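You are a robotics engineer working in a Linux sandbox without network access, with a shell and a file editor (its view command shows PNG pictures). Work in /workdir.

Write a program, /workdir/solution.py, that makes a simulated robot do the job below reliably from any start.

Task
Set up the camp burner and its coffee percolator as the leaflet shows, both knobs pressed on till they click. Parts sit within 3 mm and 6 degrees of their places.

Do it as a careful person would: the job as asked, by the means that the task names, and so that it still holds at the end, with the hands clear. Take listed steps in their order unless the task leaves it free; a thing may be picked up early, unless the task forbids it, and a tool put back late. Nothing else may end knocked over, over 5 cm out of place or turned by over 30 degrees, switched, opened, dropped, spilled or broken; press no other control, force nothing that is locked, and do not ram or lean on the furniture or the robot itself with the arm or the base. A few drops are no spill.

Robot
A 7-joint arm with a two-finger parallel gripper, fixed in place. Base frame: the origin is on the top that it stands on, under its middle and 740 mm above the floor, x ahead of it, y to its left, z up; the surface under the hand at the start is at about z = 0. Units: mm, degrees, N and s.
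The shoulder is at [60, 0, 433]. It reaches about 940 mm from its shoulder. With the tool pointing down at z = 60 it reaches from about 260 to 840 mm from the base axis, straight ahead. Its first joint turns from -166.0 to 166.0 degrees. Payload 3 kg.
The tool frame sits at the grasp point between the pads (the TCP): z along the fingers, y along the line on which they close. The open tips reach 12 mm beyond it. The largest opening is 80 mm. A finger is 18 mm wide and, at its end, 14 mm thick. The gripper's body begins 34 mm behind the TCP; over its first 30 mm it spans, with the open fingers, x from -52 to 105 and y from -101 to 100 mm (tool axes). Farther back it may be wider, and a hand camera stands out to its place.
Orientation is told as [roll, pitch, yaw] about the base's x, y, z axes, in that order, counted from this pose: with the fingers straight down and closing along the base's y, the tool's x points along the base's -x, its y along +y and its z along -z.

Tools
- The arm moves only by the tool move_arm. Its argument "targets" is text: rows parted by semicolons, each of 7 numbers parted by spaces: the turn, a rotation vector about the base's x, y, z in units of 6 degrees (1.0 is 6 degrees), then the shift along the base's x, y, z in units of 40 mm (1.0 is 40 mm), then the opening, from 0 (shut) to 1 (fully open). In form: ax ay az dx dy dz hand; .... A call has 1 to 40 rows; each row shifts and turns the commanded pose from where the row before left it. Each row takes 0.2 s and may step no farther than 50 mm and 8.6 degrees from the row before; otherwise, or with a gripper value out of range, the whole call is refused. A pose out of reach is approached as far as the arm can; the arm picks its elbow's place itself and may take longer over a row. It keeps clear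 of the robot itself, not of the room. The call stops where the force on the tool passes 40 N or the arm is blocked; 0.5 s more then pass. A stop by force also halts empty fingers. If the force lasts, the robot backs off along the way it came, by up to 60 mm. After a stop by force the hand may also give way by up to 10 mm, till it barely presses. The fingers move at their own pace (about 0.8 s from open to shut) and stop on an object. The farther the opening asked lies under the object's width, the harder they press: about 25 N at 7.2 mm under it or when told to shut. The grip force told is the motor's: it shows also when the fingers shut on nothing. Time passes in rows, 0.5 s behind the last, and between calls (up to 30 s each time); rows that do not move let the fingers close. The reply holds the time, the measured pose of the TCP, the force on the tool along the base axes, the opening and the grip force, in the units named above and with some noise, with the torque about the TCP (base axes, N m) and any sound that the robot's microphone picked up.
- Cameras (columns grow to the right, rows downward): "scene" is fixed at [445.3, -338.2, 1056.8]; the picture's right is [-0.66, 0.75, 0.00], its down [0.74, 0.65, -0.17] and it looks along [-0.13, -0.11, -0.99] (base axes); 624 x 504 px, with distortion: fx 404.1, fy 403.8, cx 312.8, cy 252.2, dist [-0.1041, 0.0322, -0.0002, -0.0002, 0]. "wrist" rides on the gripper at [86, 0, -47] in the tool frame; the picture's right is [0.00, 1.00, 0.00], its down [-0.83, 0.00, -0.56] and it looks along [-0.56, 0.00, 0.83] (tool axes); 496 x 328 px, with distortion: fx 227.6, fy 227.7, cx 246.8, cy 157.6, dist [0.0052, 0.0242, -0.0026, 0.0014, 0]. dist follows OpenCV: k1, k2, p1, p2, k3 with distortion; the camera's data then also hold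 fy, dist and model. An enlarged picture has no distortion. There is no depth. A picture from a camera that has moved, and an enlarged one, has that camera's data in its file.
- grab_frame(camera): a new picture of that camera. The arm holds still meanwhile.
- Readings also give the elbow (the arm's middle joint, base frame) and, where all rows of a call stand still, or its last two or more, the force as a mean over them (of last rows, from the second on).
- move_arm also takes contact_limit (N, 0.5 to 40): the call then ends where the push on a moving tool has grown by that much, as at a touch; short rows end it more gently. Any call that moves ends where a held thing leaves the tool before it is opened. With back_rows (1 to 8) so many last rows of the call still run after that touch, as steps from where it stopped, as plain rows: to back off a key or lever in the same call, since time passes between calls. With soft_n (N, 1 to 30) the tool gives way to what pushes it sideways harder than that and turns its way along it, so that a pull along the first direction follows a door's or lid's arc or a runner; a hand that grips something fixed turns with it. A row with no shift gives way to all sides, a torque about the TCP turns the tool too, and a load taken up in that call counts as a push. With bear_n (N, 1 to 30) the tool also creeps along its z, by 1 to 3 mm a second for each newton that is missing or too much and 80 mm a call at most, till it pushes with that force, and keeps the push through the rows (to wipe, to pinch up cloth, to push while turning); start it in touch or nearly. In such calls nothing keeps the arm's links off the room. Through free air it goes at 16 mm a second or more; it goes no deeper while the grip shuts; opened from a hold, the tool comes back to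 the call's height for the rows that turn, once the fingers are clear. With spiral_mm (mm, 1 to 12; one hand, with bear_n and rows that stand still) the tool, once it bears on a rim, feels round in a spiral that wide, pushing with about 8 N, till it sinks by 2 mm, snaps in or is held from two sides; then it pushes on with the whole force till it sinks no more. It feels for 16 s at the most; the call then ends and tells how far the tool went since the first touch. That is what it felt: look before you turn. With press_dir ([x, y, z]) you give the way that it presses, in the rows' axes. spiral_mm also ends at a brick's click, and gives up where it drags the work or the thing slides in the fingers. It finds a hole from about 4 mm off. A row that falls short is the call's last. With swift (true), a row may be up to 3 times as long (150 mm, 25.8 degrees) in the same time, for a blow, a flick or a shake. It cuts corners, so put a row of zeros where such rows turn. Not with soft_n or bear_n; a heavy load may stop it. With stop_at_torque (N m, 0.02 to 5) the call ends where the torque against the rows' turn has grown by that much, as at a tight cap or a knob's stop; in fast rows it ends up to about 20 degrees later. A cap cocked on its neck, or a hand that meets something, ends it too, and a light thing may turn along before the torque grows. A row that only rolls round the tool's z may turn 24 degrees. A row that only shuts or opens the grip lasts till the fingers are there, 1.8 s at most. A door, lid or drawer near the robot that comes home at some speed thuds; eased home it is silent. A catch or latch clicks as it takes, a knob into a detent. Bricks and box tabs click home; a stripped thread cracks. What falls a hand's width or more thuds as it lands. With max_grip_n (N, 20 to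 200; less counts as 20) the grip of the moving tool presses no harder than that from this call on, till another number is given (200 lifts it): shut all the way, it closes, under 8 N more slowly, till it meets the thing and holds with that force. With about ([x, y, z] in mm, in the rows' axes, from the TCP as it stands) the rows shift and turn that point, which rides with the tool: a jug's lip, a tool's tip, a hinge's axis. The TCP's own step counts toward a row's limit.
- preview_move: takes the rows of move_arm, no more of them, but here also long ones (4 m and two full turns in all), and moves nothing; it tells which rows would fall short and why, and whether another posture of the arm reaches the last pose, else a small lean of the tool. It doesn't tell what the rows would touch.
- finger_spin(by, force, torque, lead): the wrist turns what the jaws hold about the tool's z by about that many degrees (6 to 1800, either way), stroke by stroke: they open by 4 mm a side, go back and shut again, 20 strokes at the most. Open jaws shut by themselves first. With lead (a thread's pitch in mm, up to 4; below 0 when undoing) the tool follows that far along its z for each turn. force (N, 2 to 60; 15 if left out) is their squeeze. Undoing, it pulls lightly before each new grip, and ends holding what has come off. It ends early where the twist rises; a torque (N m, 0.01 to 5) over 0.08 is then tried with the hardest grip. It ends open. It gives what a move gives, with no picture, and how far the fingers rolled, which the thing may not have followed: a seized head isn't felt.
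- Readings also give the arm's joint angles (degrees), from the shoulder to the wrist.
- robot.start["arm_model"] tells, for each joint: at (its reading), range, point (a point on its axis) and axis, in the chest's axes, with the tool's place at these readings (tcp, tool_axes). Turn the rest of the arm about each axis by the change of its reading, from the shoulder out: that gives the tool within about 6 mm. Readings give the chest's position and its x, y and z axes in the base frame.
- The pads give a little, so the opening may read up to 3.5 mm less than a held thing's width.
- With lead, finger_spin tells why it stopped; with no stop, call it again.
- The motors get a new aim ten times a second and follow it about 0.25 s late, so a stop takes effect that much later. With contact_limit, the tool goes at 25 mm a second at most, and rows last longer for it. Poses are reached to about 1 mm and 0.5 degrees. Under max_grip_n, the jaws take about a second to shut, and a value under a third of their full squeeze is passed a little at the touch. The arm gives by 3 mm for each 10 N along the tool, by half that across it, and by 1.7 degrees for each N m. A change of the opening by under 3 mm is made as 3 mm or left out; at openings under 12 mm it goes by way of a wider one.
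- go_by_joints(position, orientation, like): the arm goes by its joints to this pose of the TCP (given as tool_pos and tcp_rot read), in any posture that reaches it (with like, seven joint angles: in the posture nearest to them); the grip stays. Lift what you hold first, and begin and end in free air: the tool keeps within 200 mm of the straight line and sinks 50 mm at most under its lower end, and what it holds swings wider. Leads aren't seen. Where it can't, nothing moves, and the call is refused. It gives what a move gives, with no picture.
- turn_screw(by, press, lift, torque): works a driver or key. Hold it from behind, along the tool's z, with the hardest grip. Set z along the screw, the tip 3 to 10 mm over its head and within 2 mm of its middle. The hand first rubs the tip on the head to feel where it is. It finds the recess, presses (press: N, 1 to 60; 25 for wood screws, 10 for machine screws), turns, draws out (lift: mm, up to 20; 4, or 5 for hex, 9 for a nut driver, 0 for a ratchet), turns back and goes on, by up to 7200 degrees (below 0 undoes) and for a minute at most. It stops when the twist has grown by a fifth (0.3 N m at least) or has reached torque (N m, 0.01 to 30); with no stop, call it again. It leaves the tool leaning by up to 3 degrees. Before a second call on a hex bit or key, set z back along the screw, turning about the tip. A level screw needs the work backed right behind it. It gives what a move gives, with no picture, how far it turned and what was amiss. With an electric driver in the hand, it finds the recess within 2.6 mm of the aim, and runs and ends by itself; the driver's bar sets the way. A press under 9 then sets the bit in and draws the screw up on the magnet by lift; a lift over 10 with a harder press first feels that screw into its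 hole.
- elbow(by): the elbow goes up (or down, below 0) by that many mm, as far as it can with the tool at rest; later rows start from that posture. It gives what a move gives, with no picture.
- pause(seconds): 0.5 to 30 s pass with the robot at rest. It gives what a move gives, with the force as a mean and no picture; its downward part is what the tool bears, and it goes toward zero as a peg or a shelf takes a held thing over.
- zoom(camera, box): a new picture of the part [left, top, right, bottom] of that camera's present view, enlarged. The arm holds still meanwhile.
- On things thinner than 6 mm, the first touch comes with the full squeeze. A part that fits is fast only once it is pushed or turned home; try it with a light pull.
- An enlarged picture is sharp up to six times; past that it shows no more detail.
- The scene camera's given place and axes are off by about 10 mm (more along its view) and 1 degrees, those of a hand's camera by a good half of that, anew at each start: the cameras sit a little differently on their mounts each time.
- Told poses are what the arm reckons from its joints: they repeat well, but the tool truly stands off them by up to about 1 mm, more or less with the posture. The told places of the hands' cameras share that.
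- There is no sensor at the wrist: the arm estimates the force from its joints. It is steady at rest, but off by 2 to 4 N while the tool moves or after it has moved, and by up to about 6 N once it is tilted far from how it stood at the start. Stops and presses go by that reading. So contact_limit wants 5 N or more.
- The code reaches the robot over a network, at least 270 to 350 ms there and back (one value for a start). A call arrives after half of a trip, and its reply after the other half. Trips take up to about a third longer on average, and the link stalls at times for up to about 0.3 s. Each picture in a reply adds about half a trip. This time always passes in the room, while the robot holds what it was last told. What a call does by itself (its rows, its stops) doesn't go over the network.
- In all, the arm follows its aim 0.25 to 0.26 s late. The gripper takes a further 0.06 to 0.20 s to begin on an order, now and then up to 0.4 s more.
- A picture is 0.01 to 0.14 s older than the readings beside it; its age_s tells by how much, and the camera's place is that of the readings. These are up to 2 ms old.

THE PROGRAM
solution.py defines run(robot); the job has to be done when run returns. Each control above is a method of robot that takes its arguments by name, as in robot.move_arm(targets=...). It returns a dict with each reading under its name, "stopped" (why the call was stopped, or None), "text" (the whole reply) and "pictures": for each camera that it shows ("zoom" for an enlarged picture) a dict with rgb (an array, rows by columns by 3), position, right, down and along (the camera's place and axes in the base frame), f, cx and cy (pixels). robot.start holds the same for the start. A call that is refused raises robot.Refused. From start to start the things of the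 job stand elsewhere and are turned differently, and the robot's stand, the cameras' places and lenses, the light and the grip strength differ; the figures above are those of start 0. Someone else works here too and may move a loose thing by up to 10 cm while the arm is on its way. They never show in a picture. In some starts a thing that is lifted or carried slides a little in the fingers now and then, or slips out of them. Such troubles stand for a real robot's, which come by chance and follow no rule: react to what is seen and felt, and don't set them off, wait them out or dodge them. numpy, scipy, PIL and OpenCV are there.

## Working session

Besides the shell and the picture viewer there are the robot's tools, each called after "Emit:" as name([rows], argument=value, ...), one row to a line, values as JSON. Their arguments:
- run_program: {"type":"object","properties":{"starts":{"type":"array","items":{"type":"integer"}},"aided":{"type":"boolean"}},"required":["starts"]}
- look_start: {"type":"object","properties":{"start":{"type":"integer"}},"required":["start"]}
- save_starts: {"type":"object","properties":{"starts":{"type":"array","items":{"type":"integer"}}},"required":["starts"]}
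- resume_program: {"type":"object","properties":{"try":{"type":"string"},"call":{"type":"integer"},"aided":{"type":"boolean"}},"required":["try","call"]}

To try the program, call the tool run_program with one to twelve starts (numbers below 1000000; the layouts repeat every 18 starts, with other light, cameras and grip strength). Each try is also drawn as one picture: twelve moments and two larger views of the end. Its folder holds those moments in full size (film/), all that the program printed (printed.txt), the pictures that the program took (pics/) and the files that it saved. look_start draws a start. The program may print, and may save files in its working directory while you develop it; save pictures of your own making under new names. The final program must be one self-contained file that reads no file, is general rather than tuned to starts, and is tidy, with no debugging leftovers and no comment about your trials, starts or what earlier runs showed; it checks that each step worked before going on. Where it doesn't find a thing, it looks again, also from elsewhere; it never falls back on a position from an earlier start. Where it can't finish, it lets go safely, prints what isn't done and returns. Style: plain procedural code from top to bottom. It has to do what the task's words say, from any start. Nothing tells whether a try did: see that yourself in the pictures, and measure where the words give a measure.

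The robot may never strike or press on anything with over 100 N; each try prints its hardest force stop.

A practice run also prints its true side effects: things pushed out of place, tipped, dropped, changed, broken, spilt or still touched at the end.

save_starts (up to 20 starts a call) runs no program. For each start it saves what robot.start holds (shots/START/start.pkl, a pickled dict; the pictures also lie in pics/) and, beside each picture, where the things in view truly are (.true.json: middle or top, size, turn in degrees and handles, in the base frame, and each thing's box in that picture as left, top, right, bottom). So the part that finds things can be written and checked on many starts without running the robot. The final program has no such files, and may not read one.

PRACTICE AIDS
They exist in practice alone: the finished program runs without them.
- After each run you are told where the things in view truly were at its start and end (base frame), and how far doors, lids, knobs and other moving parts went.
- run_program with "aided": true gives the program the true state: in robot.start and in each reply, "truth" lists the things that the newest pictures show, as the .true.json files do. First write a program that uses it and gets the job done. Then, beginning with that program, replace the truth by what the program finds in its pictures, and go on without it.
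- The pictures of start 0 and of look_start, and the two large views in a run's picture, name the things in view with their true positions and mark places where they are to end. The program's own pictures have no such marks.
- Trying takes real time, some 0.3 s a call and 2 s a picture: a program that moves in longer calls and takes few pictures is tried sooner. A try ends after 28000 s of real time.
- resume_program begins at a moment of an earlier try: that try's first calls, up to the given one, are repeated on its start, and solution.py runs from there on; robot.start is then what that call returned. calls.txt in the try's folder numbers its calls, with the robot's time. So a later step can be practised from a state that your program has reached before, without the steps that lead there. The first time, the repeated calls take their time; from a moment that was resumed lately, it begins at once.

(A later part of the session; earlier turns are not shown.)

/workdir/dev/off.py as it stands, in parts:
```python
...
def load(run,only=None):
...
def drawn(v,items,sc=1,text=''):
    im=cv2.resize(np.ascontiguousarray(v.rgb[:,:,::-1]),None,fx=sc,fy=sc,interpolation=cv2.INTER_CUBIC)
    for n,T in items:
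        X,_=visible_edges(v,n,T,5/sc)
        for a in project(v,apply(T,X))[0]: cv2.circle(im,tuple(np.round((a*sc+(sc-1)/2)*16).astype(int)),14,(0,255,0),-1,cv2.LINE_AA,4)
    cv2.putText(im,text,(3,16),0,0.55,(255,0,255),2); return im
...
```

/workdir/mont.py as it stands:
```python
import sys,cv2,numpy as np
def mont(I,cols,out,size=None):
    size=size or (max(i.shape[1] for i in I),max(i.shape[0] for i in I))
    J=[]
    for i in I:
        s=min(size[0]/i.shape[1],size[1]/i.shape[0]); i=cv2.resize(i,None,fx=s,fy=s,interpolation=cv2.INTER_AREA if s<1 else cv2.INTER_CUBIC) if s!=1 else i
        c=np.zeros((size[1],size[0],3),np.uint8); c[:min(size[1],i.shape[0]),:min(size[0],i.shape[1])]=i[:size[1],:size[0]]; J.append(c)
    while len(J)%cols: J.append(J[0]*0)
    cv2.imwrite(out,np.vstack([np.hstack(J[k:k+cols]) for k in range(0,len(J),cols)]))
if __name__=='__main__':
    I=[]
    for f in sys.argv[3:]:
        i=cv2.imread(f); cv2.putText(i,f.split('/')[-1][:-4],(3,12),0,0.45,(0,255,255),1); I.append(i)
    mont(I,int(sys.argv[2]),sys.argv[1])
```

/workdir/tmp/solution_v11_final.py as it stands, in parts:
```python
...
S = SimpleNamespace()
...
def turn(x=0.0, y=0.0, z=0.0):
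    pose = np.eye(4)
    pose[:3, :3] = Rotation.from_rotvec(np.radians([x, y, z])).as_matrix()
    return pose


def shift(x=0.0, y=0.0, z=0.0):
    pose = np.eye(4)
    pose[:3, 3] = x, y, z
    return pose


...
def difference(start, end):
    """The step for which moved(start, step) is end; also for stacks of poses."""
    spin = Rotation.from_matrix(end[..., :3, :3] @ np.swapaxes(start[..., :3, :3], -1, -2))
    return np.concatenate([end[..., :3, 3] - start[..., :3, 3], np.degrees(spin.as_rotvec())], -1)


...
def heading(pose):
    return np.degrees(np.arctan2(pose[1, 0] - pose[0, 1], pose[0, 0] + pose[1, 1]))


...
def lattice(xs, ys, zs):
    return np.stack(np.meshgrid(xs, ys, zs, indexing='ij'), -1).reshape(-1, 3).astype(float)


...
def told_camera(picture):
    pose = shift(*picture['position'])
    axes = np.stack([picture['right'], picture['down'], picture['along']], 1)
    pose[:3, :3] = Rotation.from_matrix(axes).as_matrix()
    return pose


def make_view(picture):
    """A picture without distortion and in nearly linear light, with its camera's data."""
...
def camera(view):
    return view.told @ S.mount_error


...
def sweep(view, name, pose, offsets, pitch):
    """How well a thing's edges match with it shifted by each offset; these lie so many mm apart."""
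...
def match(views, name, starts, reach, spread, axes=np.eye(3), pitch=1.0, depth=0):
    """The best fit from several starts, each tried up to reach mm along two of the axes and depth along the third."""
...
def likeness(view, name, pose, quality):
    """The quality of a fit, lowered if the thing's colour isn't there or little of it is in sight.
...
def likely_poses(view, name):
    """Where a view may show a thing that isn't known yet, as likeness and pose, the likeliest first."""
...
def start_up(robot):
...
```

View /workdir/tmp/m2.png

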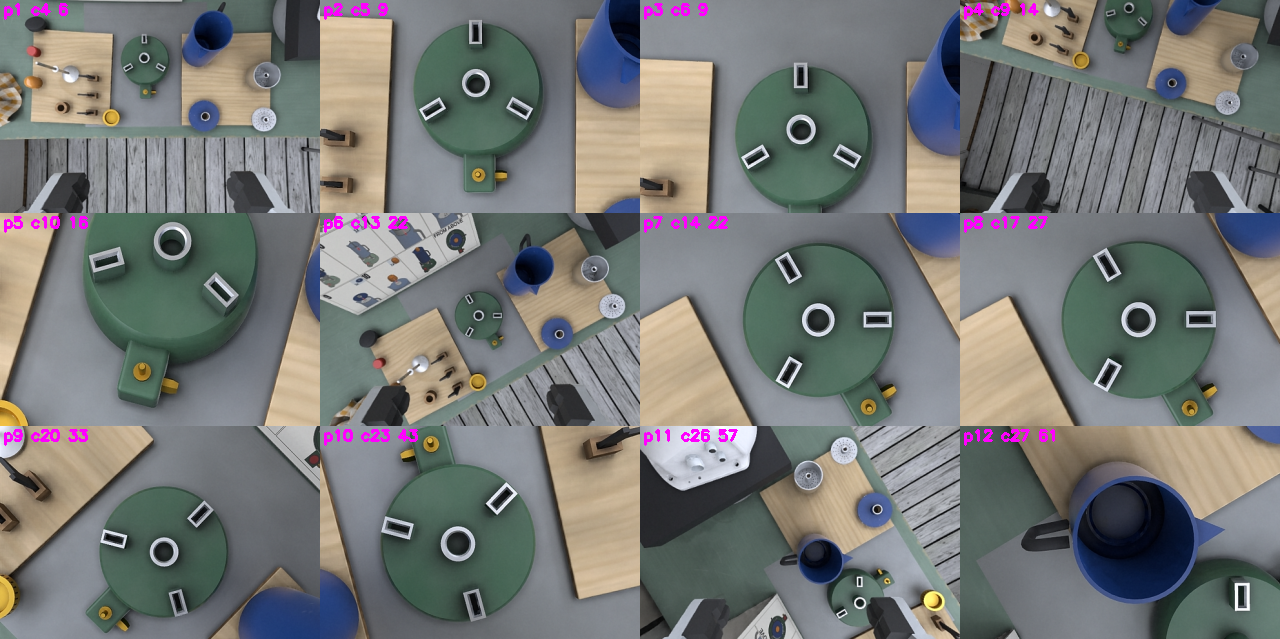

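View /workdir/tmp/m3.png

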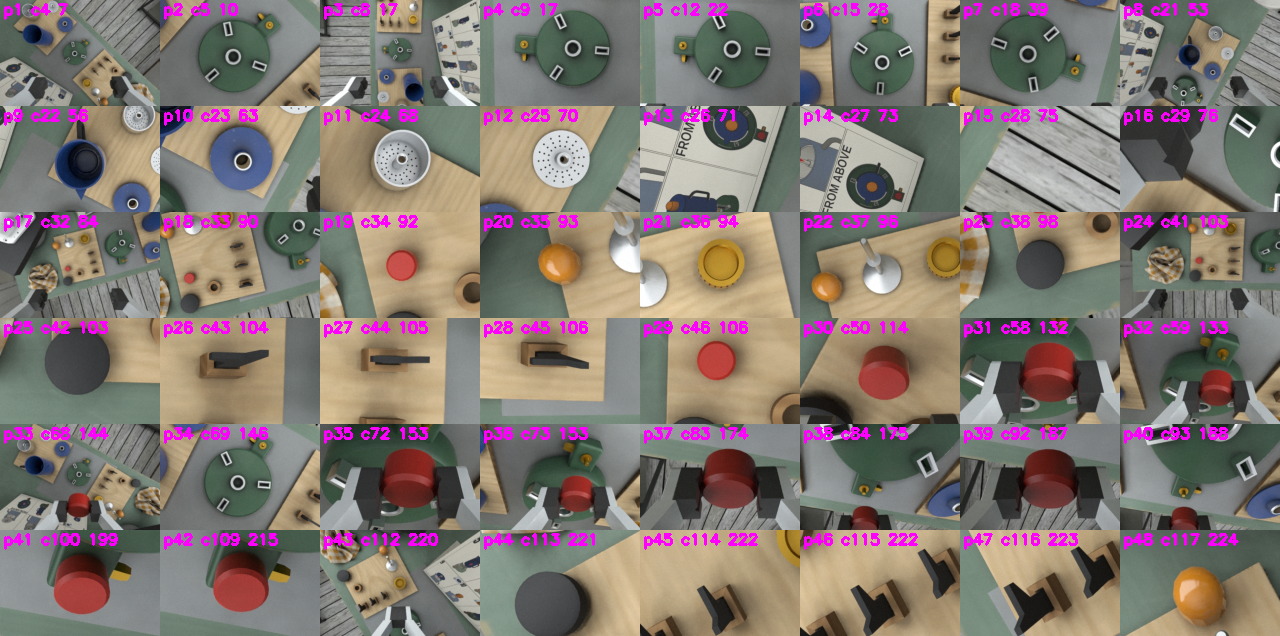

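```bash
cd /workdir && cat src/d_vision.py
```

```text
# ---------------------------------------------------------------- pictures

def told_camera(picture):
    pose = shift(*picture['position'])
    axes = np.stack([picture['right'], picture['down'], picture['along']], 1)
    pose[:3, :3] = Rotation.from_matrix(axes).as_matrix()
    return pose


def make_view(picture):
    """A picture without distortion and in nearly linear light, with its camera's data."""
    rgb, centre = np.asarray(picture['rgb']), np.array([picture['cx'], picture['cy']])
    lens = np.array([[picture['f'], 0, centre[0]], [0, picture.get('fy', picture['f']), centre[1]], [0, 0, 1]])
    if np.any(picture.get('dist')):
        plain = np.array([[picture['f'], 0, centre[0]], [0, picture['f'], centre[1]], [0, 0, 1]])
        maps = cv2.initUndistortRectifyMap(lens, np.array(picture['dist']), None, plain, rgb.shape[1::-1], cv2.CV_32F)
        rgb = cv2.remap(rgb, *maps, cv2.INTER_CUBIC, borderMode=cv2.BORDER_REPLICATE)
    light = cv2.GaussianBlur((rgb.astype(np.float32) / 255) ** 1.8, (0, 0), 0.9)
    balanced = np.minimum(rgb / S.cast, 255 / S.cast.max()).astype(np.float32) / 255
    tones = cv2.cvtColor(cv2.GaussianBlur(balanced, (0, 0), 0.6), cv2.COLOR_RGB2HSV)
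    tones[..., 0] = (tones[..., 0] + 60) % 360 - 60
    view = SimpleNamespace(rgb=rgb, light=light, tones=tones, told=told_camera(picture), f=picture['f'],
                           centre=centre, size=np.array(rgb.shape[1::-1]), width=S.width, maps={})
    view.tool = view.told @ np.linalg.inv(S.mount)
    view.load = (S.held, view.tool @ S.grip) if S.held else None
    view.number = S.count  #dev
    return view


def camera(view):
    return view.told @ S.mount_error


def project(view, points):
    """Pixels and depths of points."""
    own = apply(np.linalg.inv(camera(view)), points)
    depth = np.maximum(own[..., 2:], 1)
    return own[..., :2] / depth * view.f + view.centre, depth[..., 0]


def inside(view, pixels):
    return ((pixels > 3) & (pixels < view.size - 4)).all(-1)


def sample(view, image, points):
    """The values of an image of the view at points in the room; zero outside it."""
    pixels = project(view, points)[0]
    column, row = (np.clip(pixels[..., i] + 0.5, 0, view.size[i] - 1).astype(np.int32) for i in (0, 1))
    return image[row, column] * inside(view, pixels)


def snapshot():
    return make_view(S.robot.grab_frame(camera='wrist')['pictures']['wrist'])


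def close_up(points, margin):
    """An enlarged picture of the hand camera that holds the points and so many mm round them."""
    lens = S.robot.start['pictures']['wrist']
    size = np.array(lens['rgb'].shape[1::-1])
    own = apply(np.linalg.inv(S.tool @ S.mount @ S.mount_error), points)
    depth = np.maximum(own[:, 2:], 20)
    pixels = np.clip(own[:, :2] / depth * lens['f'] + [lens['cx'], lens['cy']], 0, size)
    span = np.ptp(pixels, axis=0) + 2 * margin * lens['f'] / np.median(depth)
    span = np.round(size * np.clip((span / size).max(), 1 / 6, 1))
    corner = np.round(np.clip((pixels.min(0) + pixels.max(0) - span) / 2, 0, size - span))
    box = [int(value) for value in (*corner, *(corner + span))]
    return make_view(S.robot.zoom(camera='wrist', box=box)['pictures']['zoom'])


FINGER_SHAPE = [slab([(-1, 12), (15, 12), (16, -5), (26, -22), (26, -34), (9, -34), (9, -20), (-1, -7)],
                     9.5, turn(z=90), drawn=False)]


def fingers(view):
    return [view.tool @ turn(z=side) @ shift(y=view.width / 2) for side in (0, 180)]


def in_sight(view, name, pose, points):
    """Which points of a thing neither it, nor other things, nor the fingers hide."""
    eye = camera(view)[:3, 3]
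    screens = [(solids_of(name, pose), pose)]
    screens += [(SHAPES[kind(other)], at) for other, at in S.things.items() if other not in (name, S.held)
                and other != 'rack' and (other in LARGE or distance(at, pose) < 200)]
    screens += [(FINGER_SHAPE, at) for at in fingers(view)]
    if view.load and view.load[0] != name:
        screens.append((SHAPES[kind(view.load[0])], view.load[1]))
    seen = inside(view, project(view, points)[0])
    for solids, at in screens:
        if seen.any():
            seen[seen] = ~hidden(solids, at, points[seen], eye)
    return seen


def visible_edges(view, name, pose, pixels_apart):
    """Points and directions, in a thing's own frame, of its edges that a view should show."""
    eye = apply(np.linalg.inv(pose), camera(view)[:3, 3])
    points, directions = outline(solids_of(name, pose), eye, max(0.7, pixels_apart * np.linalg.norm(eye) / view.f))
    seen = in_sight(view, name, pose, apply(pose, points))
    return points[seen], directions[seen]


def edge_pixels(view, pose, points, directions):
    """Pixels, normals in the picture and depths of a thing's edge points."""
    pixels, depth = project(view, apply(pose, points))
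    along = unit(project(view, apply(pose, points + 0.05 * directions))[0] - pixels)
    return pixels, along[:, ::-1] * [-1, 1], depth


# ---------------------------------------------------------------- matching edges

def balance(normals):
    """Weights for edge points, with which a few edges across a thing count beside many along it."""
    doubled = (normals[:, 0] + 1j * normals[:, 1]) ** 2
    weights = 1 / (1.15 + (doubled * doubled.mean().conjugate()).real)
    return weights / weights.mean()


def nearest_edges(view, pixels, normals, reach):
    """How many pixels along its normal each point lies from an edge, and how clear that edge is (0 to 1)."""
    steps = np.arange(-int(reach) - 3, int(reach) + 4, dtype=np.float32)
    profile = 0
    for aside in (-1.5, 0, 1.5):
        at = (pixels + aside * normals[:, ::-1] * [-1, 1])[:, None] + normals[:, None] * steps[:, None]
        profile += cv2.remap(view.light, at.astype(np.float32), None, cv2.INTER_LINEAR, borderMode=cv2.BORDER_REPLICATE)
    slope = np.linalg.norm(profile[:, 2:] - profile[:, :-2], axis=2)
    before, middle, after = slope[:, :-2], slope[:, 1:-1], slope[:, 2:]
    contrast = middle / np.sqrt(np.linalg.norm(profile[:, 2:-2], axis=2) + 0.1)
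    clear = np.clip((contrast - 0.02) / 0.08, 0, 1.5) * ((middle >= before) & (middle > after))
    best = np.arange(len(pixels)), (clear * np.exp(-0.5 * (steps[2:-2] / (0.6 * reach)) ** 2)).argmax(1)
    bend = np.minimum(before[best] - 2 * middle[best] + after[best], -1e-6)
    offsets = steps[2:-2][best[1]] + np.clip(0.5 * (before[best] - after[best]) / bend, -0.5, 0.5)
    return offsets, np.minimum(clear[best], 1)


def edge_maps(view, scale):
    """For twelve directions, how near each pixel of the reduced picture is to an edge across it."""
    if scale not in view.maps:
        image = cv2.resize(view.light, None, fx=1 / scale, fy=1 / scale, interpolation=cv2.INTER_AREA)
        dx, dy = (cv2.Sobel(image, cv2.CV_32F, *order) for order in ((1, 0), (0, 1)))
        norm = 1.8 * (3 * np.linalg.norm(image, axis=2) + 0.1)
        xx, xy, yy = ((a * b).sum(2) / norm for a, b in ((dx, dx), (dx, dy), (dy, dy)))
        maps = []
        for angle in np.arange(12) * np.pi / 12:
            c, s = float(np.cos(angle)), float(np.sin(angle))
            across = np.sqrt(np.abs(c * c * xx + 2 * c * s * xy + s * s * yy))
            along = np.sqrt(np.abs(s * s * xx - 2 * c * s * xy + c * c * yy))
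            strength = np.maximum(across - 2 * along - 0.01, 0)
            maps.append(np.pad(cv2.GaussianBlur(strength / (strength + 0.05), (0, 0), 0.7), 1))
        view.maps[scale] = np.array(maps)
    return view.maps[scale]


def sweep(view, name, pose, offsets, pitch):
    """How well a thing's edges match with it shifted by each offset; these lie so many mm apart."""
    depth = project(view, pose[:3, 3])[1]
    scale = max(1, int(0.8 * pitch * view.f / depth + 0.5))
    points, directions = visible_edges(view, name, pose, max(3, 2 * scale))
    if len(points) < 8:
        return np.zeros(len(offsets))
    maps = edge_maps(view, scale)
    normals = edge_pixels(view, pose, points, directions)[1]
    layers = np.round(np.arctan2(normals[:, 1], normals[:, 0]) * 12 / np.pi).astype(int) % 12
    pixels = (project(view, apply(pose, points) + offsets[:, None])[0] + 0.5) / scale + 1
    column, row = (np.clip(pixels[..., i], 0, maps.shape[2 - i] - 1).astype(np.int32) for i in (0, 1))
    return maps[layers, row, column] @ balance(normals) / (len(points) + 4)


def fit(views, name, pose, spread, reach, axes=np.eye(3)):
    """Draws a thing's edges onto those of views, from a reach of so many mm down to a pixel or two.

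    spread tells how far the pose may be off: mm along, then degrees about the given axes.
    Returns the pose, the share of its edges that were found, and the information on the pose.
    """
    frame = np.kron(np.eye(2), axes)
    prior, start = frame @ np.diag(1 / np.square(spread, dtype=float)) @ frame.T, pose
    for index, coarseness in enumerate([*np.linspace(1, 0, 8), 0, 0]):
        if index % 4 == 0:
            edges = [(view, *visible_edges(view, name, pose, 4)) for view in views]
            edges = [entry for entry in edges if len(entry[1]) >= 12]
            if not edges:
                return start, 0.0, np.zeros((6, 6))
        information, pull, shares = 0, prior @ difference(pose, start), []
        for view, points, directions in edges:
            pixel_reach = 2 * max(0.5 * reach * view.f / project(view, start[:3, 3])[1], 1) ** coarseness
            pixels, normals, depth = edge_pixels(view, pose, points, directions)
            offsets, clear = nearest_edges(view, pixels, normals, pixel_reach)
            slant = (normals * (pixels - view.centre)).sum(1, keepdims=True) / view.f
            push = np.hstack([normals, -slant]) @ camera(view)[:3, :3].T * (view.f / depth)[:, None]
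            effect = np.hstack([push, np.radians(np.cross(points @ pose[:3, :3].T, push))])
            weights = clear / (1 + (2.5 * offsets / pixel_reach) ** 2) ** 2 / pixel_reach ** 2
            information = information + effect.T @ (effect * weights[:, None])
            pull = pull + effect.T @ (weights * offsets)
            shares.extend(balance(normals) * clear * np.exp(-0.5 * offsets ** 2))
        pose = moved(pose, np.linalg.solve(information + prior, pull))
    return pose, float(np.mean(shares)), information


def match(views, name, starts, reach, spread, axes=np.eye(3), pitch=1.0, depth=0):
    """The best fit from several starts, each tried up to reach mm along two of the axes and depth along the third."""
    steps = np.arange(-reach, reach + 0.1, pitch)
    offsets = lattice(steps, steps, np.arange(-depth, depth + 0.1, pitch)) @ axes.T
    scores = np.array([sum(sweep(view, name, start, offsets, pitch) for view in views) for start in starts])
    fits = [fit(views, name, shift(*offsets[scores[index].argmax()]) @ starts[index], spread, 1.5 * pitch, axes)
            for index in np.argsort(-scores.max(1))[:4]]
    return max(fits, key=lambda result: result[1])


# ---------------------------------------------------------------- telling the things apart

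# The least and the most hue (degrees), saturation and brightness of each thing.
SILVER, BLUE, DARK = ((-60, 0, 0.27), (300, 0.24, 1)), ((205, 0.2, 0), (248, 1, 1)), ((-60, 0, 0), (300, 0.45, 0.38))
PAINTS = {'burner': ((70, 0.09, 0.12), (185, 0.55, 0.7)), 'pot': BLUE, 'lid': BLUE, 'knobbed lid': BLUE,
          'gas knob': ((-20, 0.42, 0.2), (16, 1, 1)), 'lid knob': ((20, 0.5, 0.25), (37, 1, 1)),
          'burner head': ((35, 0.53, 0.2), (60, 1, 1)), 'burner cap': ((-60, 0, 0), (300, 0.25, 0.4)),
          'basket': SILVER, 'spreader plate': SILVER, 'pump stem': SILVER, 'stem foot': SILVER,
          'support': DARK, 'full rack': DARK, 'board': ((26, 0.18, 0.22), (52, 0.52, 1))}
# The height of the rim by which each thing is best known.
MAIN_RIM = {'gas knob': 14, 'burner head': 26, 'burner cap': 13, 'support': 44, 'pot': 120, 'pump stem': 3,
            'basket': 38, 'spreader plate': 3, 'lid': 8, 'lid knob': 13, 'knobbed lid': 8}
# The tilts at which a fallen part may rest, each with the tilt under which it falls to the rest before it.
RESTS = {'gas knob': {90: 45, 180: 103}, 'burner head': {45: 10, 90: 78, 180: 102}, 'burner cap': {90: 72, 180: 92},
         'support': {90: 5}, 'pot': {92: 25, 180: 135}, 'pump stem': {101: 20}, 'basket': {90: 50, 180: 112},
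         'spreader plate': {160: 76, 180: 170}, 'lid': {160: 75, 180: 170}, 'lid knob': {103: 42, 180: 112},
         'knobbed lid': {140: 60}}
KEYED = ('burner', 'support', 'pot', 'full rack')


def painted(view, name):
    """A mask of the pixels that have a thing's colour."""
    return cv2.inRange(view.tones, *PAINTS[kind(name)]) > 0


def covered(view, without=()):
    """A mask of the pixels that the fingers and the known things take up."""
    mask = np.zeros(view.size[::-1], np.uint8)
    skins = [skin_of(name, pose) for name, pose in S.things.items() if name not in (*LARGE, 'rack', S.held, *without)]
    for skin in skins + [apply(pose, surface(FINGER_SHAPE, 20)) for pose in fingers(view)]:
        cv2.fillConvexPoly(mask, cv2.convexHull(project(view, skin)[0].astype(np.int32)), 1)
    return mask > 0


def share_in_sight(view, name, pose):
    """How much of a thing's edges neither the picture's border nor anything else hides."""
    eye, solids = camera(view)[:3, 3], solids_of(name, pose)
    points = apply(pose, outline(solids, apply(np.linalg.inv(pose), eye), 3)[0])
    return in_sight(view, name, pose, points[~hidden(solids, pose, points, eye)]).mean()


def likeness(view, name, pose, quality):
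    """The quality of a fit, lowered if the thing's colour isn't there or little of it is in sight.

    The stem partly mirrors the colours round it. The rack's wooden ring is told from the lid knob by its dark hole.
    """
    skin = SKINS[kind(name)]
    skin = skin[in_sight(view, name, pose, apply(pose, skin))]
    middle, rim = (sample(view, view.tones[..., 2], apply(pose, circle(radius, 15, 2))).mean() for radius in (5, 14))
    if not len(skin) or name == 'lid knob' and not astray(pose) and middle < 0.65 * rim:
        return 0.0
    colour = sample(view, painted(view, name), apply(pose, skin * (1 if name == 'full rack' else [0.9, 0.9, 1]))).mean()
    colour /= 0.36 if name == 'pump stem' else 0.55
    return quality * min(1, colour) * min(1, share_in_sight(view, name, pose) / 0.65)


def handle_evidence(view, pose):
    """By how much the edges of the pot's dark handle and blue spout that a view shows outweigh those that it lacks."""
    eye = apply(np.linalg.inv(pose), camera(view)[:3, 3])
    points, directions = outline(SHAPES['pot'][1:], eye, 2.5)
    pixels, normals, depth = edge_pixels(view, pose, points, directions)
    per_mm, across = view.f / np.median(depth), 2 * unit(np.cross(directions, points - eye))
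    offsets, clear = nearest_edges(view, pixels, normals, 2 * per_mm)
    dark, blue = (sample(view, painted(view, name), apply(pose, [points + across, points - across])).any(0)
                  for name in ('support', 'pot'))
    found = clear * np.exp(-0.5 * (offsets / per_mm) ** 2) * np.where(points[:, 0] > 0, dark, blue)
    return (found - 0.3) @ in_sight(view, 'pot', pose, apply(pose, points))


def match_handle(views, pose, spread):
    """The best fit of the pot, turned about its axis to where its handle and spout show; in doubt it stays."""
    yaws = np.arange(-180, 180, 1.25)
    scores = [sum(handle_evidence(view, pose @ turn(z=yaw)) for view in views) - min(abs(yaw) / 4, 6) for yaw in yaws]
    return match(views, 'pot', [pose @ turn(z=yaws[np.argmax(scores)])], 2, spread)


def stances(view, name, pose, feet, most_lean=0):
    """Poses with the foot at given heights, level or leaning, that keep a part's main rim on its line of sight."""
    eye, height = camera(view)[:3, 3], MAIN_RIM[kind(name)]
    sight = apply(pose, (0, 0, height)) - eye
    step = min(7, 330 / SKINS[kind(name)][:, 2].max())
    leans = [turn(*axis) for lean in np.arange(step, most_lean, step) for axis in circle(lean, 0, 1.2 * step)]
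    return [shift(*(eye + sight * (foot + lean[2, 2] * height - eye[2]) / sight[2])) @ lean
            @ turn(z=heading(pose)) @ shift(z=-height) for lean in leans or [np.eye(4)] for foot in feet]


def match_rack(view, support, pitch):
    """The best fit of the full rack to a view in which one of its supports seems to stand so, either way round."""
    starts = [shift(*support[:2, 3], BOARD) @ turn(z=heading(support) + yaw) @ flip @ np.linalg.inv(holder)
              for yaw in (0, -3, 3, -6, 6) for holder in HOLDERS.values()
              for flip in (np.eye(4), turn(z=180), shift(x=-15) @ turn(z=180))]
    return match([view], 'full rack', starts, 6, [9, 9, 0.7, 0.3, 0.3, 4], pitch=pitch)


def wood_share(view, name, pose):
    """How much of the ground round a part is a board's wood."""
    around = circle(RADII[kind(name)] + 6, pose[2, 3] if tilt(pose) < 26 else 4, 3) + middle_of(name, pose) * [1, 1, 0]
    around = around[in_sight(view, name, pose, around)]
    return sample(view, painted(view, 'board'), around).mean() if len(around) > 8 else 0.5


def measure_loose(view, name, pose):
    """The pose of a part near the given one, on the table, a board or its edge, and how like the part it looks."""
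    spin = 5 if kind(name) in KEYED else 0.01
    if name == 'full rack':
        best = match_rack(view, pose, 1.5)
    elif astray(pose):
        best = match([view], name, [pose], 2, [1, 1, 0.2, 0.4, 0.4, 1], camera(view)[:3, :3])
    elif kind(name) == 'support':
        spread = [2, 2, 0.5, 0.5, 0.5, 1]
        best = match([view], name, [pose], 5 if distance(camera(view), pose) < 220 else 1, spread)
        farther = match([view], name, [upright(pose) @ turn(x=lean) for lean in (-5, 0, 5)], 9, spread)
        if farther[1] > best[1] + 0.2:
            best = farther
    else:
        wood = wood_share(view, name, pose)
        starts = stances(view, name, pose, [BOARD] if wood > 0.8 else [0, BOARD])
        best = match([view], name, starts, 5, [9, 9, 0.7, 0.5, 0.5, spin])
        starts = stances(view, name, best[0], [5.5], 12 if name == 'pot' else 25) + [pose]
        leaning = match([view], name, starts, 4, [9, 9, 1.5, 5, 5, spin])
        if leaning[1] > best[1] + (0.15 if wood > 0.8 else 0.04):
            best = leaning
    if name == 'pot' and tilt(pose) < 26:
        best = match_handle([view], best[0], [2, 2, 1, 1, 1, 3])
    return best[0], likeness(view, name, *best[:2])


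def attitudes(name, tilts):
    """Poses that tip a part about its middle by the given angles to every side."""
    step = np.clip(300 / SIZES[kind(name)], 8, 18)
    girths = [360 if kind(name) in KEYED else 360 * np.sin(np.radians(angle)) for angle in tilts]
    return np.array([turn(z=yaw) @ turn(y=angle) @ turn(z=spin) @ shift(*-CENTRES[kind(name)])
                     for angle, girth in zip(tilts, girths) for yaw in np.linspace(0, 360, int(girth / step) + 1, False)
                     for spin in ((0, 90, 270) if kind(name) == 'support' and angle > 45 else (90,))])


def on_the_ground(name, poses):
    """The poses shifted so that the part's lowest point is at height zero."""
    lowest = (poses[:, 2, :3] @ SKINS[kind(name)].T).min(1) + poses[:, 2, 3]
    return shifted(poses, np.outer(lowest, [0, 0, -1]))


def measure_any_way(views, name, guess):
    """The pose of a part that lies any way up near a guessed one, and how like the part it looks in the views.

    The pose that explains the most edges wins; one that would hang in the air counts less.
    """
    step, results = np.clip(300 / SIZES[kind(name)], 9, 18), []
    families = [shift(*middle_of(name, guess)) @ attitudes(name, tilts)
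                for tilts in np.array_split(np.linspace(0, 180, int(180 / step) + 1), 6)]
    for starts in [[guess], *families]:
        pose = match(views, name, starts, 16, [9] * 6, pitch=4, depth=12)[0]
        if kind(name) in KEYED:
            pose = match(views, name, [pose @ turn(z=yaw) for yaw in range(0, 360, 8)], 2, [4] * 6, pitch=2)[0]
        about = middle_of(name, pose)
        starts = [shift(*about) @ turn(*axis) @ shift(*-about) @ pose for axis in [np.zeros(3), *circle(3.5, 0, 3)]]
        pose, quality, _ = match(views, name, starts, 3, [4] * 6, pitch=1.5, depth=4.5)
        lowest, wood = skin_of(name, pose)[:, 2].min(), np.mean([wood_share(view, name, pose) for view in views])
        score = np.mean([likeness(view, name, pose, quality) for view in views]) * (lowest > -8 or len(views) == 1)
        resting = BOARD * (wood > 0.85) - 2.5 < lowest < BOARD * (wood > 0.1) + 2.5
        edges = sum(len(visible_edges(view, name, pose, 4)[0]) for view in views)
        results.append(((score - 0.3) * edges * (1 if resting else 0.6), pose, score))
    note('  any way', *('%.0f:%.2f/%.0f' % (tilt(pose), score, evidence) for evidence, pose, score in results))  #dev
    return max(results, key=lambda entry: entry[0])[1:]


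def likely_poses(view, name):
    """Where a view may show a thing that isn't known yet, as likeness and pose, the likeliest first."""
    any_way, racked = name in S.fallen, name == 'full rack'
    cue = 'support' if racked else 'stem foot' if name == 'pump stem' and not any_way else kind(name)
    mask, wood = painted(view, cue) & ~covered(view, S.built if name == 'burner' else ()), painted(view, 'board')
    skin = SKINS[cue][::len(SKINS[cue]) // 30] * [0.8, 0.8, 1]
    ways = [turn(z=yaw) for yaw in range(0, 360, 15 if racked else 360)]
    if any_way:
        ways = on_the_ground(name, attitudes(name, [0, *RESTS[cue]]))
    steps, tiles, found = np.arange(-30, 30, 2.5), np.arange(-600, 601, 60), []

    def promise(entry):
        off = distance(entry[1], S.fallen[name]) if any_way else 0
        return entry[0] / (1 + (off / 300) ** 2)

    for tile in lattice(tiles, tiles, [0 if name == 'burner' else 6]):
        place, offsets = shift(*tile + S.middle), lattice(steps, steps, [0])
        within = np.linalg.norm(tile) < (620 if any_way else 520) and wall_room(place[:3, 3]) > 60
        if not within or not inside(view, project(view, place[:3, 3])[0]):
            continue
        if racked:
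            offsets = offsets[sample(view, wood, apply(place, circle(28, 0, 8)) + offsets[:, None]).mean(1) > 0.45]
        for pose in place @ ways:
            shares = sample(view, mask, apply(pose, skin) + offsets[:, None]).mean(1)
            fitting = np.flatnonzero(shares > 0.35)
            if len(fitting):
                scores = sweep(view, cue, pose, offsets[fitting], 2.5) * np.minimum(shares[fitting], 0.7)
                found.append((scores.max(), shift(*offsets[fitting[scores.argmax()]]) @ pose))
    results, tried = [], []
    for _, pose in sorted(found, key=promise, reverse=True):
        if len(tried) < 5 + 3 * any_way and all(np.linalg.norm(middle_of(cue, pose) - other) > 20 for other in tried):
            starts = [pose @ turn(z=yaw) for yaw in range(0, 360, 8 if cue in KEYED else 360)]
            lean = 5 if any_way else 0.5
            pose, quality, _ = match([view], cue, starts, 7.5, [9, 9, 6, lean, lean, 5], pitch=1.5)
            tried.append(middle_of(cue, pose))
            if racked:
                pose, quality, _ = match_rack(view, pose, 2.0)
            results.append((likeness(view, name if racked else cue, pose, quality), pose if any_way else upright(pose)))
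    return sorted(results, key=promise, reverse=True)


def leaflet_pose(views):
    """How well views show the leaflet, a white sheet that leans back from the burner, and its pose."""
    whites = [(np.log(view.tones[..., 2] * (1 - view.tones[..., 1]) + 0.02) + 4) * ~covered(view) for view in views]
    inner, outer = (apply(SHEET, np.vstack([spaced(a, b, np.linalg.norm(b - a) / 14)
                                            for a, b in rectangle(210 + rim, 150 + rim, 0)['segments']]))
                    for rim in (-6, 7))
    offsets, found = lattice(range(-240, 241, 6), range(120, 380, 6), [0]), []
    for yaw in np.arange(0, 360, 2.5):
        frame, scores = shift(*S.middle) @ turn(z=yaw), 0
        for view, white in zip(views, whites):
            within, without = (sample(view, white, apply(frame, rim + offsets[:, None])) for rim in (inner, outer))
            scores += ((np.tanh(4 * (within - without)) - 0.5) * (within * without > 0)).mean(1)
        found.append((scores.max(), frame @ shift(*offsets[scores.argmax()])))
    score, pose = max(found, key=lambda entry: entry[0])
    return score, upright(fit(views[-1:], 'leaflet', pose, [9, 9, 0.5, 0.1, 0.1, 3], 10)[0])
```

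```bash
cd /workdir && cat runs/074_start188/pics/006_zoom.json | cut -c1-600; echo; cat runs/074_start188/pics/000_wrist.json | cut -c1-700; echo; cat dev/off.py | head -60; cat dev/plan_sim.py; nproc; ls shots | head -50 | tr '\n' ' '; sed -n '/^SHAPES/,/^}/p' src/b_models.py | head -40
```

```text
{"position": [251.2, -445.3, 460.0], "right": [-0.0025, 1.0, 0.0006], "down": [1.0, 0.0025, 0.0027], "along": [0.0027, 0.0006, -1.0], "f": 608.8, "cx": 303.6, "cy": 309.4, "age_s": 0.07}

{"position": [314.1, -325.5, 355.8], "right": [-0.0012, 1.0, 0.002], "down": [0.8282, -0.0001, 0.5605], "along": [0.5605, 0.0023, -0.8282], "f": 227.6, "cx": 246.8, "cy": 157.6, "fy": 227.7, "dist": [0.0052, 0.0242, -0.0026, 0.0014, 0], "model": "radial", "age_s": 0.075}

import os; os.environ['OMP_NUM_THREADS']=os.environ['OPENBLAS_NUM_THREADS']='1'
import glob,json,pickle,sys
sys.path.insert(0,'/workdir')
from mont import mont
exec(''.join(open(f).read() for f in sorted(glob.glob('/workdir/src/*.py')))+open('/workdir/dev/hooks.py').read())
cv2.setNumThreads(1)
def boot(s):
    st=pickle.load(open(f'/workdir/shots/{s%18}/start.pkl','rb')); start_up(SimpleNamespace(start=st))
def load(run,only=None):
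    run=run if '/' in run else '/workdir/runs/'+run
    boot(int(run.split('start')[-1])); L=pickle.load(open(run+'/log.pkl','rb')); S.truth=L['truth']; S.mount_error=L['mount_error']; S.final=L['things']
    files=[f for f in sorted(glob.glob(run+'/pics/*.png'),key=lambda f:int(os.path.basename(f).split('_')[0])) if not os.path.basename(f).startswith('000')]; V=[]
    for f,r in zip(files,L['records']):
        if only is not None and r["number"] not in only: continue
        p=json.load(open(f[:-3]+'json')); p['rgb']=cv2.imread(f)[:,:,::-1]; S.mount=r['mount']; S.width=r['width']; S.held=r['held']; S.grip=r['grip']; S.count=r['number']
        v=make_view(p); v.on_hand=r['camera']=='wrist'; v.rec=r; v.wide=not f.endswith('zoom.png'); V.append(v)
    S.held=None; return V
def drawn(v,items,sc=1,text=''):
    im=cv2.resize(np.ascontiguousarray(v.rgb[:,:,::-1]),None,fx=sc,fy=sc,interpolation=cv2.INTER_CUBIC)
    for n,T in items:
        X,_=visible_edges(v,n,T,5/sc)
        for a in project(v,apply(T,X))[0]: cv2.circle(im,tuple(np.round((a*sc+(sc-1)/2)*16).astype(int)),14,(0,255,0),-1,cv2.LINE_AA,4)
    cv2.putText(im,text,(3,16),0,0.55,(255,0,255),2); return im
SURVEYS=sorted(glob.glob('/workdir/runs/01[23]_start*'),key=lambda r:int(r.split('start')[-1]))
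"""planning-only dry runs on random layouts: plan_sim.py FIRST LAST STEP"""
exec(open('/workdir/dev/off.py').read())
import time
CACHE='/workdir/tmp/layouts.pkl'
if not os.path.exists(CACHE):
    LAY=[]
    for run in SURVEYS:
        L=pickle.load(open(run+'/log.pkl','rb')); LAY.append((int(run.split('start')[-1]),L['truth']))
    pickle.dump(LAY,open(CACHE,'wb'))
LAY=pickle.load(open(CACHE,'rb'))
LOOSE=[n for n in STEPS if kind(n)!='support']
def frame(t): return shift(*t['centre'][:2],0)@turn(z=t['yaw'])
def boards(T): return [(frame(T[b]),np.array(T[b]['size'][:2])/2) for b in ('burner board','coffee pot board')]
def on_wood(P): return np.any([(np.abs(apply(np.linalg.inv(F),P)[...,:2])<h).all(-1) for F,h in S.boards],0)
def layout(seed,scatter=True):
    rng=np.random.default_rng(seed); s,T=LAY[seed%len(LAY)]; boot(s); S.boards=boards(T)
    S.things['burner']=true_pose(T['burner']); S.things['leaflet']=true_pose(T['leaflet']); S.middle=S.things['burner'][:3,3].copy()
    sup=[true_pose(t) for k,t in T.items() if kind(k)=='support']; rack=sup[0].copy(); rack[:3,3]=np.mean([p[:3,3] for p in sup],0); remember('full rack',rack)
    for n in sorted(LOOSE,key=lambda n:-RADII[n]):
        for k in range(500):
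            if scatter:
                _,U=LAY[rng.integers(len(LAY))]; b=min(('burner board','coffee pot board'),key=lambda b:np.hypot(*np.subtract(U[b]['centre'],U[n]['centre'])[:2]))
                P=frame(T[b])@np.linalg.inv(frame(U[b]))@shift(*rng.uniform(-30,30,2))@true_pose(U[n])@turn(z=rng.uniform(-40,40))
            else: P=shift(*rng.uniform(-1.5,1.5,2))@true_pose(T[n])
            P[2,3]=8 if on_wood(apply(P,circle(RADII[n],0,8))).any() else 0
            r=np.linalg.norm(P[:3,3]-S.base); t=cKDTree(obstacles())
            if not scatter or 130<r<845 and t.query(skin_of(n,P))[0].min()>5 and t.query(P[:3,3]+[0,0,15])[0]>RADII[n]*.9 and distance(P,S.things['burner'])>95: break
        S.things[n]=P
    S.tabletop = Delaunay([pose[:2, 3] for name, pose in S.things.items() if name not in ('stand', 'robot')] + list(apply(S.things['leaflet'], [(-200, 0, 0), (200, 0, 0)])[:, :2]))
    S.tool=S.aim=shift(*S.middle+[0,0,400])@turn(z=np.degrees(np.arctan2(S.middle[1],S.middle[0]-60)))@DOWN; S.joints=solve(S.tool[None])[0][0]
LOG=[]
def note(*a):
    if a[0]=='put down': a=(*a[:2],apply(np.linalg.inv(S.things['leaflet']),a[2]).round())
    LOG.append(' '.join(map(str,a)))
def follow(poses,**k):
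    if not len(poses): return True
    for p in list(poses[3::4])+[poses[-1]]: j,m=solve(p[None],S.joints); S.joints=j[0]
    S.tool=S.aim=poses[-1]; S.width=S.opening if S.opening else S.span if hasattr(S,'span') else 0; return True
def feel(goal,*a):
    if S.held and (goal@S.grip)[2,3]<(8 if on_wood((goal@S.grip)[:3,3]) else 0)-3: goal=shift(z=11)@goal
    return follow([goal])
def holding(): return True
def in_reach(g): return solve(g[None],S.joints)[1][0]<1
def look_again(n,*a): return True
def measure_held(): pass
def measure_base(n): return True
def sits_right(n): S.clicked=False; return True
def inspect(n):
    if not any(look_at(S.things[n][:3,3],span) for span in (330,400)): note('NOLOOK',n); return None
    return SimpleNamespace(told=S.tool@S.mount,f=227.6,centre=np.array([247,158]),size=np.array([496,328]),width=S.width,tool=S.tool,load=None)
def painted(view,name):
    v,u=np.mgrid[:328,:496]; C=camera(view); d=np.stack([(u-247)/227.6,(v-158)/227.6,np.ones(u.shape)],-1)@C[:3,:3].T
    return on_wood(C[:3,3]+d*((8-C[2,3])/np.minimum(d[...,2],-.01))[...,None])
_press=press
def press(n): _press(n); return 'None' not in [l for l in LOG if l.startswith('travel')][-1]
if __name__=='__main__':
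  for seed in range(*map(int,sys.argv[1:4])):
    layout(seed,seed>=100); LOG.clear(); t0=time.time(); out=''
    for n in STEPS:
        k=len(LOG); ok=install(n); part=LOG[k:]
        odd=['%dx None'%sum(l.startswith('travel') and 'None' in l for l in part)]*any(l.startswith('travel') and 'None' in l for l in part)+[l[:40] for l in part if l.startswith(('put down','NOLOOK'))]+['TIGHT']*S.tight+['FAILED']*(not ok)
        if odd: out+=' | %s: %s'%(n,', '.join(odd))
        if not ok: break
    else:
        k=len(LOG); close_up=lambda *a:None; seen=len(list(side_views(('burner','pot'),1)))
        if seen<3: out+=' | side views %d'%seen
    print(seed,'L%d'%(LAY[seed%len(LAY)][0]%18),'%.0fs'%(time.time()-t0),out,flush=True)
2
0 1 10 1000 1001 1002 1003 1004 1005 1006 1007 1008 1009 1010 1011 1012 1013 1014 1015 1016 1017 1018 1019 11 12 13 14 15 16 17 2 3 4 5 6 7 8 9 SHAPES = {
    'burner': [
        turned([(0, 0), (72, 0), (72, 18), (66, 32), (0, 32)]),
        turned([(14, 32), (14, 48), (10.75, 48), (9.45, 46.5), (9.45, 32)], (1, 2, 3)),
        turned([(0, 24), (7, 24), (7, 26), (2.5, 26), (2.5, 36), (0, 36)], (2,), (3,), VALVE),
        block(-16, 16, 19, 0, 24, shift(y=-89)),
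        *[block(-12, 12, 6.5, 32, 48, slot) for slot in SLOTS],
        *[rectangle(*half, 48, slot) for slot in SLOTS for half in ((12, 6.5), (9.85, 3.85))]],
    'gas knob': [turned([(0, 9), (3.6, 9), (3.6, 0), (14, 0), (14, 14), (12, 16), (0, 16)], (2, 3, 4, 5), (3,))],
    'burner head': [turned([(0, 0), (7.6, 0), (9, 1.4), (9, 13), (24, 16), (24, 26), (18.4, 26), (16.9, 24.3),
                            (16.9, 19), (0, 19)], (1, 4, 5, 6, 7, 8), (2, 4))],
    'burner cap': [turned([(0, 0), (15, 0), (16, 1), (16, 6), (25, 6), (25, 13.7), (22, 16), (0, 16)], (1, 4), (4, 5))],
    'support': [slab([(-8, 0), (8, 0), (8, 54), (3, 54), (-1.5, 44), (-23, 44), (-23, 39), (-8, 30)], 2)],
    'pot': [
        turned([(0, 0), (47.6, 0), (43, 120), (41.2, 120), (40, 118.5), (44.6, 4), (31, 4), (31, 10), (28.2, 10),
                (25.7, 7), (25.7, 4), (0, 4)], (1, 2, 4), (1,)),
        *tube([(43, 104), (70, 104), (78, 95.5), (78, 51.5), (46, 35)], 4.5),
        slab([(-43, 116), (-59, 117), (-44, 82)], 1.5, drawn=False),
        *[creases([(-41.8, side, 117), (-62.3, 0, 119), (-45.5, 0, 74)]) for side in (-10.7, 10.7)]],
    'pump stem': [turned([(0, 0), (25, 0), (25, 3), (3.5, 13.5), (3.5, 62), (8, 62), (8, 65), (3.5, 65), (3.5, 119),
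                          (2.5, 120), (0, 120)], (1, 2, 6, 9), (3, 7))],
    'stem foot': [turned([(0, 0), (25, 0), (25, 3), (0, 15)], (1, 2))],
    'basket': [turned([(3.9, 0), (35, 0), (35, 38), (32.4, 38), (32.4, 2), (7, 2), (7, 36), (5.2, 36), (3.9, 34.7)],
                      (1, 2, 3, 6, 7), (1, 5))],
    'spreader plate': [turned([(3.9, 0), (35, 0), (35, 2.5), (8.5, 2.5), (8.5, 12), (5.4, 12), (3.9, 10.5)],
                              (1, 2, 3, 4, 5), (3,))],
    'lid': [turned([(9.8, 6), (12.7, 6), (35.6, 6), (35.6, 0), (38, 0), (39, 1), (39, 6), (45, 6), (45, 8.5),
                    (12.9, 10), (12.9, 20.5), (12, 22), (9.8, 22)], (0, 1, 3, 7, 8, 11, 12), (9,))],
    'lid knob': [turned([(0, 12), (13.2, 12), (13.2, 0), (17.6, 0), (17.6, 13), (16, 20), (12, 24), (5, 26), (0, 26)],
                        (2, 3, 4), (3, 4))],
    'holder': [block(-13.2, 13.2, 7.2, 0, 15), rectangle(13.2, 7.2, 15)],
    'stand': [block(-260, 90, 203, 75, 100, shift(y=72))],
    'robot': [turned([(0, 100), (95, 100), (95, 480), (0, 480)]), block(-160, 0, 95, 100, 150)],
    'leaflet': [
        slab([(-150, 0), (150, 0), (0, -130)], 210, SHEET @ turn(z=90), drawn=False),
        rectangle(210, 150, 0, SHEET)],
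}
SHAPES['rack'] = [turned([(9.6, 0), (17, 0), (17, 15), (9.6, 15)], (2, 3), (1,), RING),
                  *placed(SHAPES['holder'], HOLDERS.values())]
SHAPES['knobbed lid'] = SHAPES['lid'] + placed(SHAPES['lid knob'], [shift(z=10)])
```

```bash
cd /workdir && cat > dev/bear.py <<'EOF'
"""replay of the first pictures of final runs: bear.py RUN..."""
exec(open('/workdir/dev/off.py').read())
def pics(run):
    out=[]
    for f in sorted(glob.glob(run+'/pics/*.png'),key=lambda f:int(os.path.basename(f).split('_')[0])):
        if 'scene' in f: continue
        out.append(f)
    return out
def rd(f):
    p=json.load(open(f[:-3]+'json')); p['rgb']=np.ascontiguousarray(cv2.imread(f)[:,:,::-1]); return p
def boot2(run):
    s=int(run.split('start')[-1]); st=pickle.load(open(f'/workdir/shots/{s%18}/start.pkl','rb'))
    st['pictures']['wrist']=rd(run+'/pics/000_wrist.png'); st['pictures']['scene']=rd(run+'/pics/000_scene.png')
    start_up(SimpleNamespace(start=st)); S.count=0
    scene = told_camera(st['pictures']['scene']); S.middle = scene[:3, 3] - scene[:3, 2] * scene[2, 3] / scene[2, 2]
    T=[t for f in glob.glob(f'/workdir/shots/{s%18}/pics/*.true.json') for t in (lambda j:j if isinstance(j,list) else j.get('things',j))(json.load(open(f))) if t['name']=='camp burner']
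    return shift(*T[0]['centre'][:2])@turn(z=T[0]['yaw'])@shift(y=18) if T else None
def note(*a): print('   ',*a)
if __name__=='__main__':
  for run in sys.argv[1:]:
    run='/workdir/runs/'+run; B=boot2(run); F=pics(run)[1:]
    print(run, B[:3,3].round(1), round(heading(B))); ims=[]; V=[]
    for f in F[:10]:
        v=make_view(rd(f))
        if 'zoom' not in f:
            print(os.path.basename(f),[(round(q,2),difference(B,p)[[0,1,5]].round().tolist()) for q,p in likely_poses(v,'burner')[:2]]); continue
        out=[]
        for k in (0,120,240):
            steps=np.arange(-24,25,1.5); offs=lattice(steps,steps,steps[::3])@camera(v)[:3,:3].T; b=B@turn(z=k)
            st=shift(*offs[sweep(v,'burner',b,offs,1.5).argmax()])@b
            p,q,_=match([v],'burner',[st@turn(z=y) for y in np.arange(-6,6.1,1.5)],1,[9,9,9,.7,.7,4]); out.append('%.2f/%.2f'%(q,likeness(v,'burner',p,q)))
            if k==0: d=difference(B,p).round(1); ims.append(drawn(v,[('burner',p)]))
        print(os.path.basename(f),out,d,camera(v)[:3,3].round(),camera(v)[:3,2].round(2))
    ims=ims[:6]+[ims[0]*0]*(6-len(ims)); cv2.imwrite('/workdir/tmp/b_%s.png'%run[-3:],np.vstack([np.hstack(ims[:3]),np.hstack(ims[3:6])]))
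EOF
python3 dev/bear.py 074_start188 > tmp/o1 2>&1 & python3 dev/bear.py 074_start192 > tmp/o2 2>&1; wait; cat tmp/o1 tmp/o2
```

```text
/workdir/runs/074_start188 [ 127. -485.    0.] 90
005_wrist.png [(0.72, [1.0, -2.0, -1.0]), (0.4, [-47.0, -6.0, -34.0])]
006_zoom.png ['0.91/0.91', '0.82/0.82', '0.83/0.83'] [ 5.4 -1.2 13.3 -0.  -0.1  0.6] [ 251. -445.  460.] [ 0.  0. -1.]
007_zoom.png ['0.91/0.91', '0.82/0.82', '0.83/0.83'] [ 5.2 -1.3 13.1 -0.  -0.1  0.6] [ 251. -445.  460.] [ 0.  0. -1.]
011_wrist.png [(0.78, [-2.0, -3.0, -122.0]), (np.float64(0.32), [178.0, -338.0, -2.0])]
012_zoom.png ['0.92/0.92', '0.81/0.81', '0.94/0.94'] [ 5.4 -0.9 13.   0.1 -0.2  0.6] [ 381. -446.  461.] [ 0.  0. -1.]
016_wrist.png [(0.74, [3.0, -4.0, -1.0]), (0.4, [-163.0, -285.0, 37.0])]
017_zoom.png ['0.89/0.89', '0.80/0.80', '0.80/0.80'] [ 4.1 -2.8 14.1  0.  -0.1  0.5] [ 130. -485.  460.] [ 0. -0. -1.]
021_zoom.png ['0.90/0.90', '0.81/0.81', '0.81/0.81'] [ 3.1 -2.7 14.1  0.  -0.1  0.6] [ 131. -485.  295.] [ 0. -0. -1.]
025_zoom.png ['0.89/0.89', '0.80/0.80', '0.82/0.82'] [ 3.4  2.7 13.8  0.  -0.   0.5] [ 132. -486.  295.] [-0.  0. -1.]
029_zoom.png ['0.91/0.91', '0.82/0.82', '0.82/0.82'] [-4.2  2.7 13.9  0.   0.1  0.6] [ 133. -486.  295.] [-0. -0. -1.]
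/workdir/runs/074_start192 [ 175.8 -481.4    0. ] -50
005_wrist.png [(0.69, [1.0, -5.0, 1.0]), (np.float64(0.36), [-44.0, 9.0, 74.0])]
006_zoom.png ['0.86/0.86', '0.78/0.78', '0.81/0.81'] [ 2.3 -5.4  6.  -0.1  0.1  0.6] [ 152. -502.  460.] [-0.    0.01 -1.  ]
010_wrist.png [(0.69, [-2.0, 2.0, 1.0]), (np.float64(0.37), [-46.0, 20.0, 82.0])]
011_zoom.png ['0.86/0.86', '0.79/0.79', '0.78/0.78'] [-0.2  1.9  4.6  0.1 -0.1  0.6] [ 176. -486.  460.] [ 0.01 -0.   -1.  ]
015_zoom.png ['0.86/0.86', '0.78/0.78', '0.78/0.78'] [-0.6  1.1  4.5  0.2 -0.1  0.5] [ 178. -487.  288.] [ 0.  0. -1.]
019_zoom.png ['0.87/0.87', '0.77/0.77', '0.78/0.78'] [ 0.8 -2.5  4.9  0.   0.   0.5] [ 178. -487.  288.] [-0. -0. -1.]
023_zoom.png ['0.86/0.86', '0.79/0.79', '0.77/0.77'] [ 2.9 -0.8  5.3 -0.2 -0.   0.3] [ 179. -486.  289.] [-0.  0. -1.]
027_wrist.png [(0.75, [2.0, -2.0, 1.0]), (np.float64(0.44), [202.0, -443.0, 90.0])]
028_zoom.png ['0.00/0.00', '0.39/0.00', '0.00/0.00'] [28.4 16.  23.9  0.   0.  -6. ] [ 363. -617.  420.] [-0. -0. -1.]
030_zoom.png ['0.00/0.00', '0.00/0.00', '0.00/0.00'] [28.4 16.  23.9  0.   0.  -6. ] [ 363. -617.  420.] [-0. -0. -1.]
```

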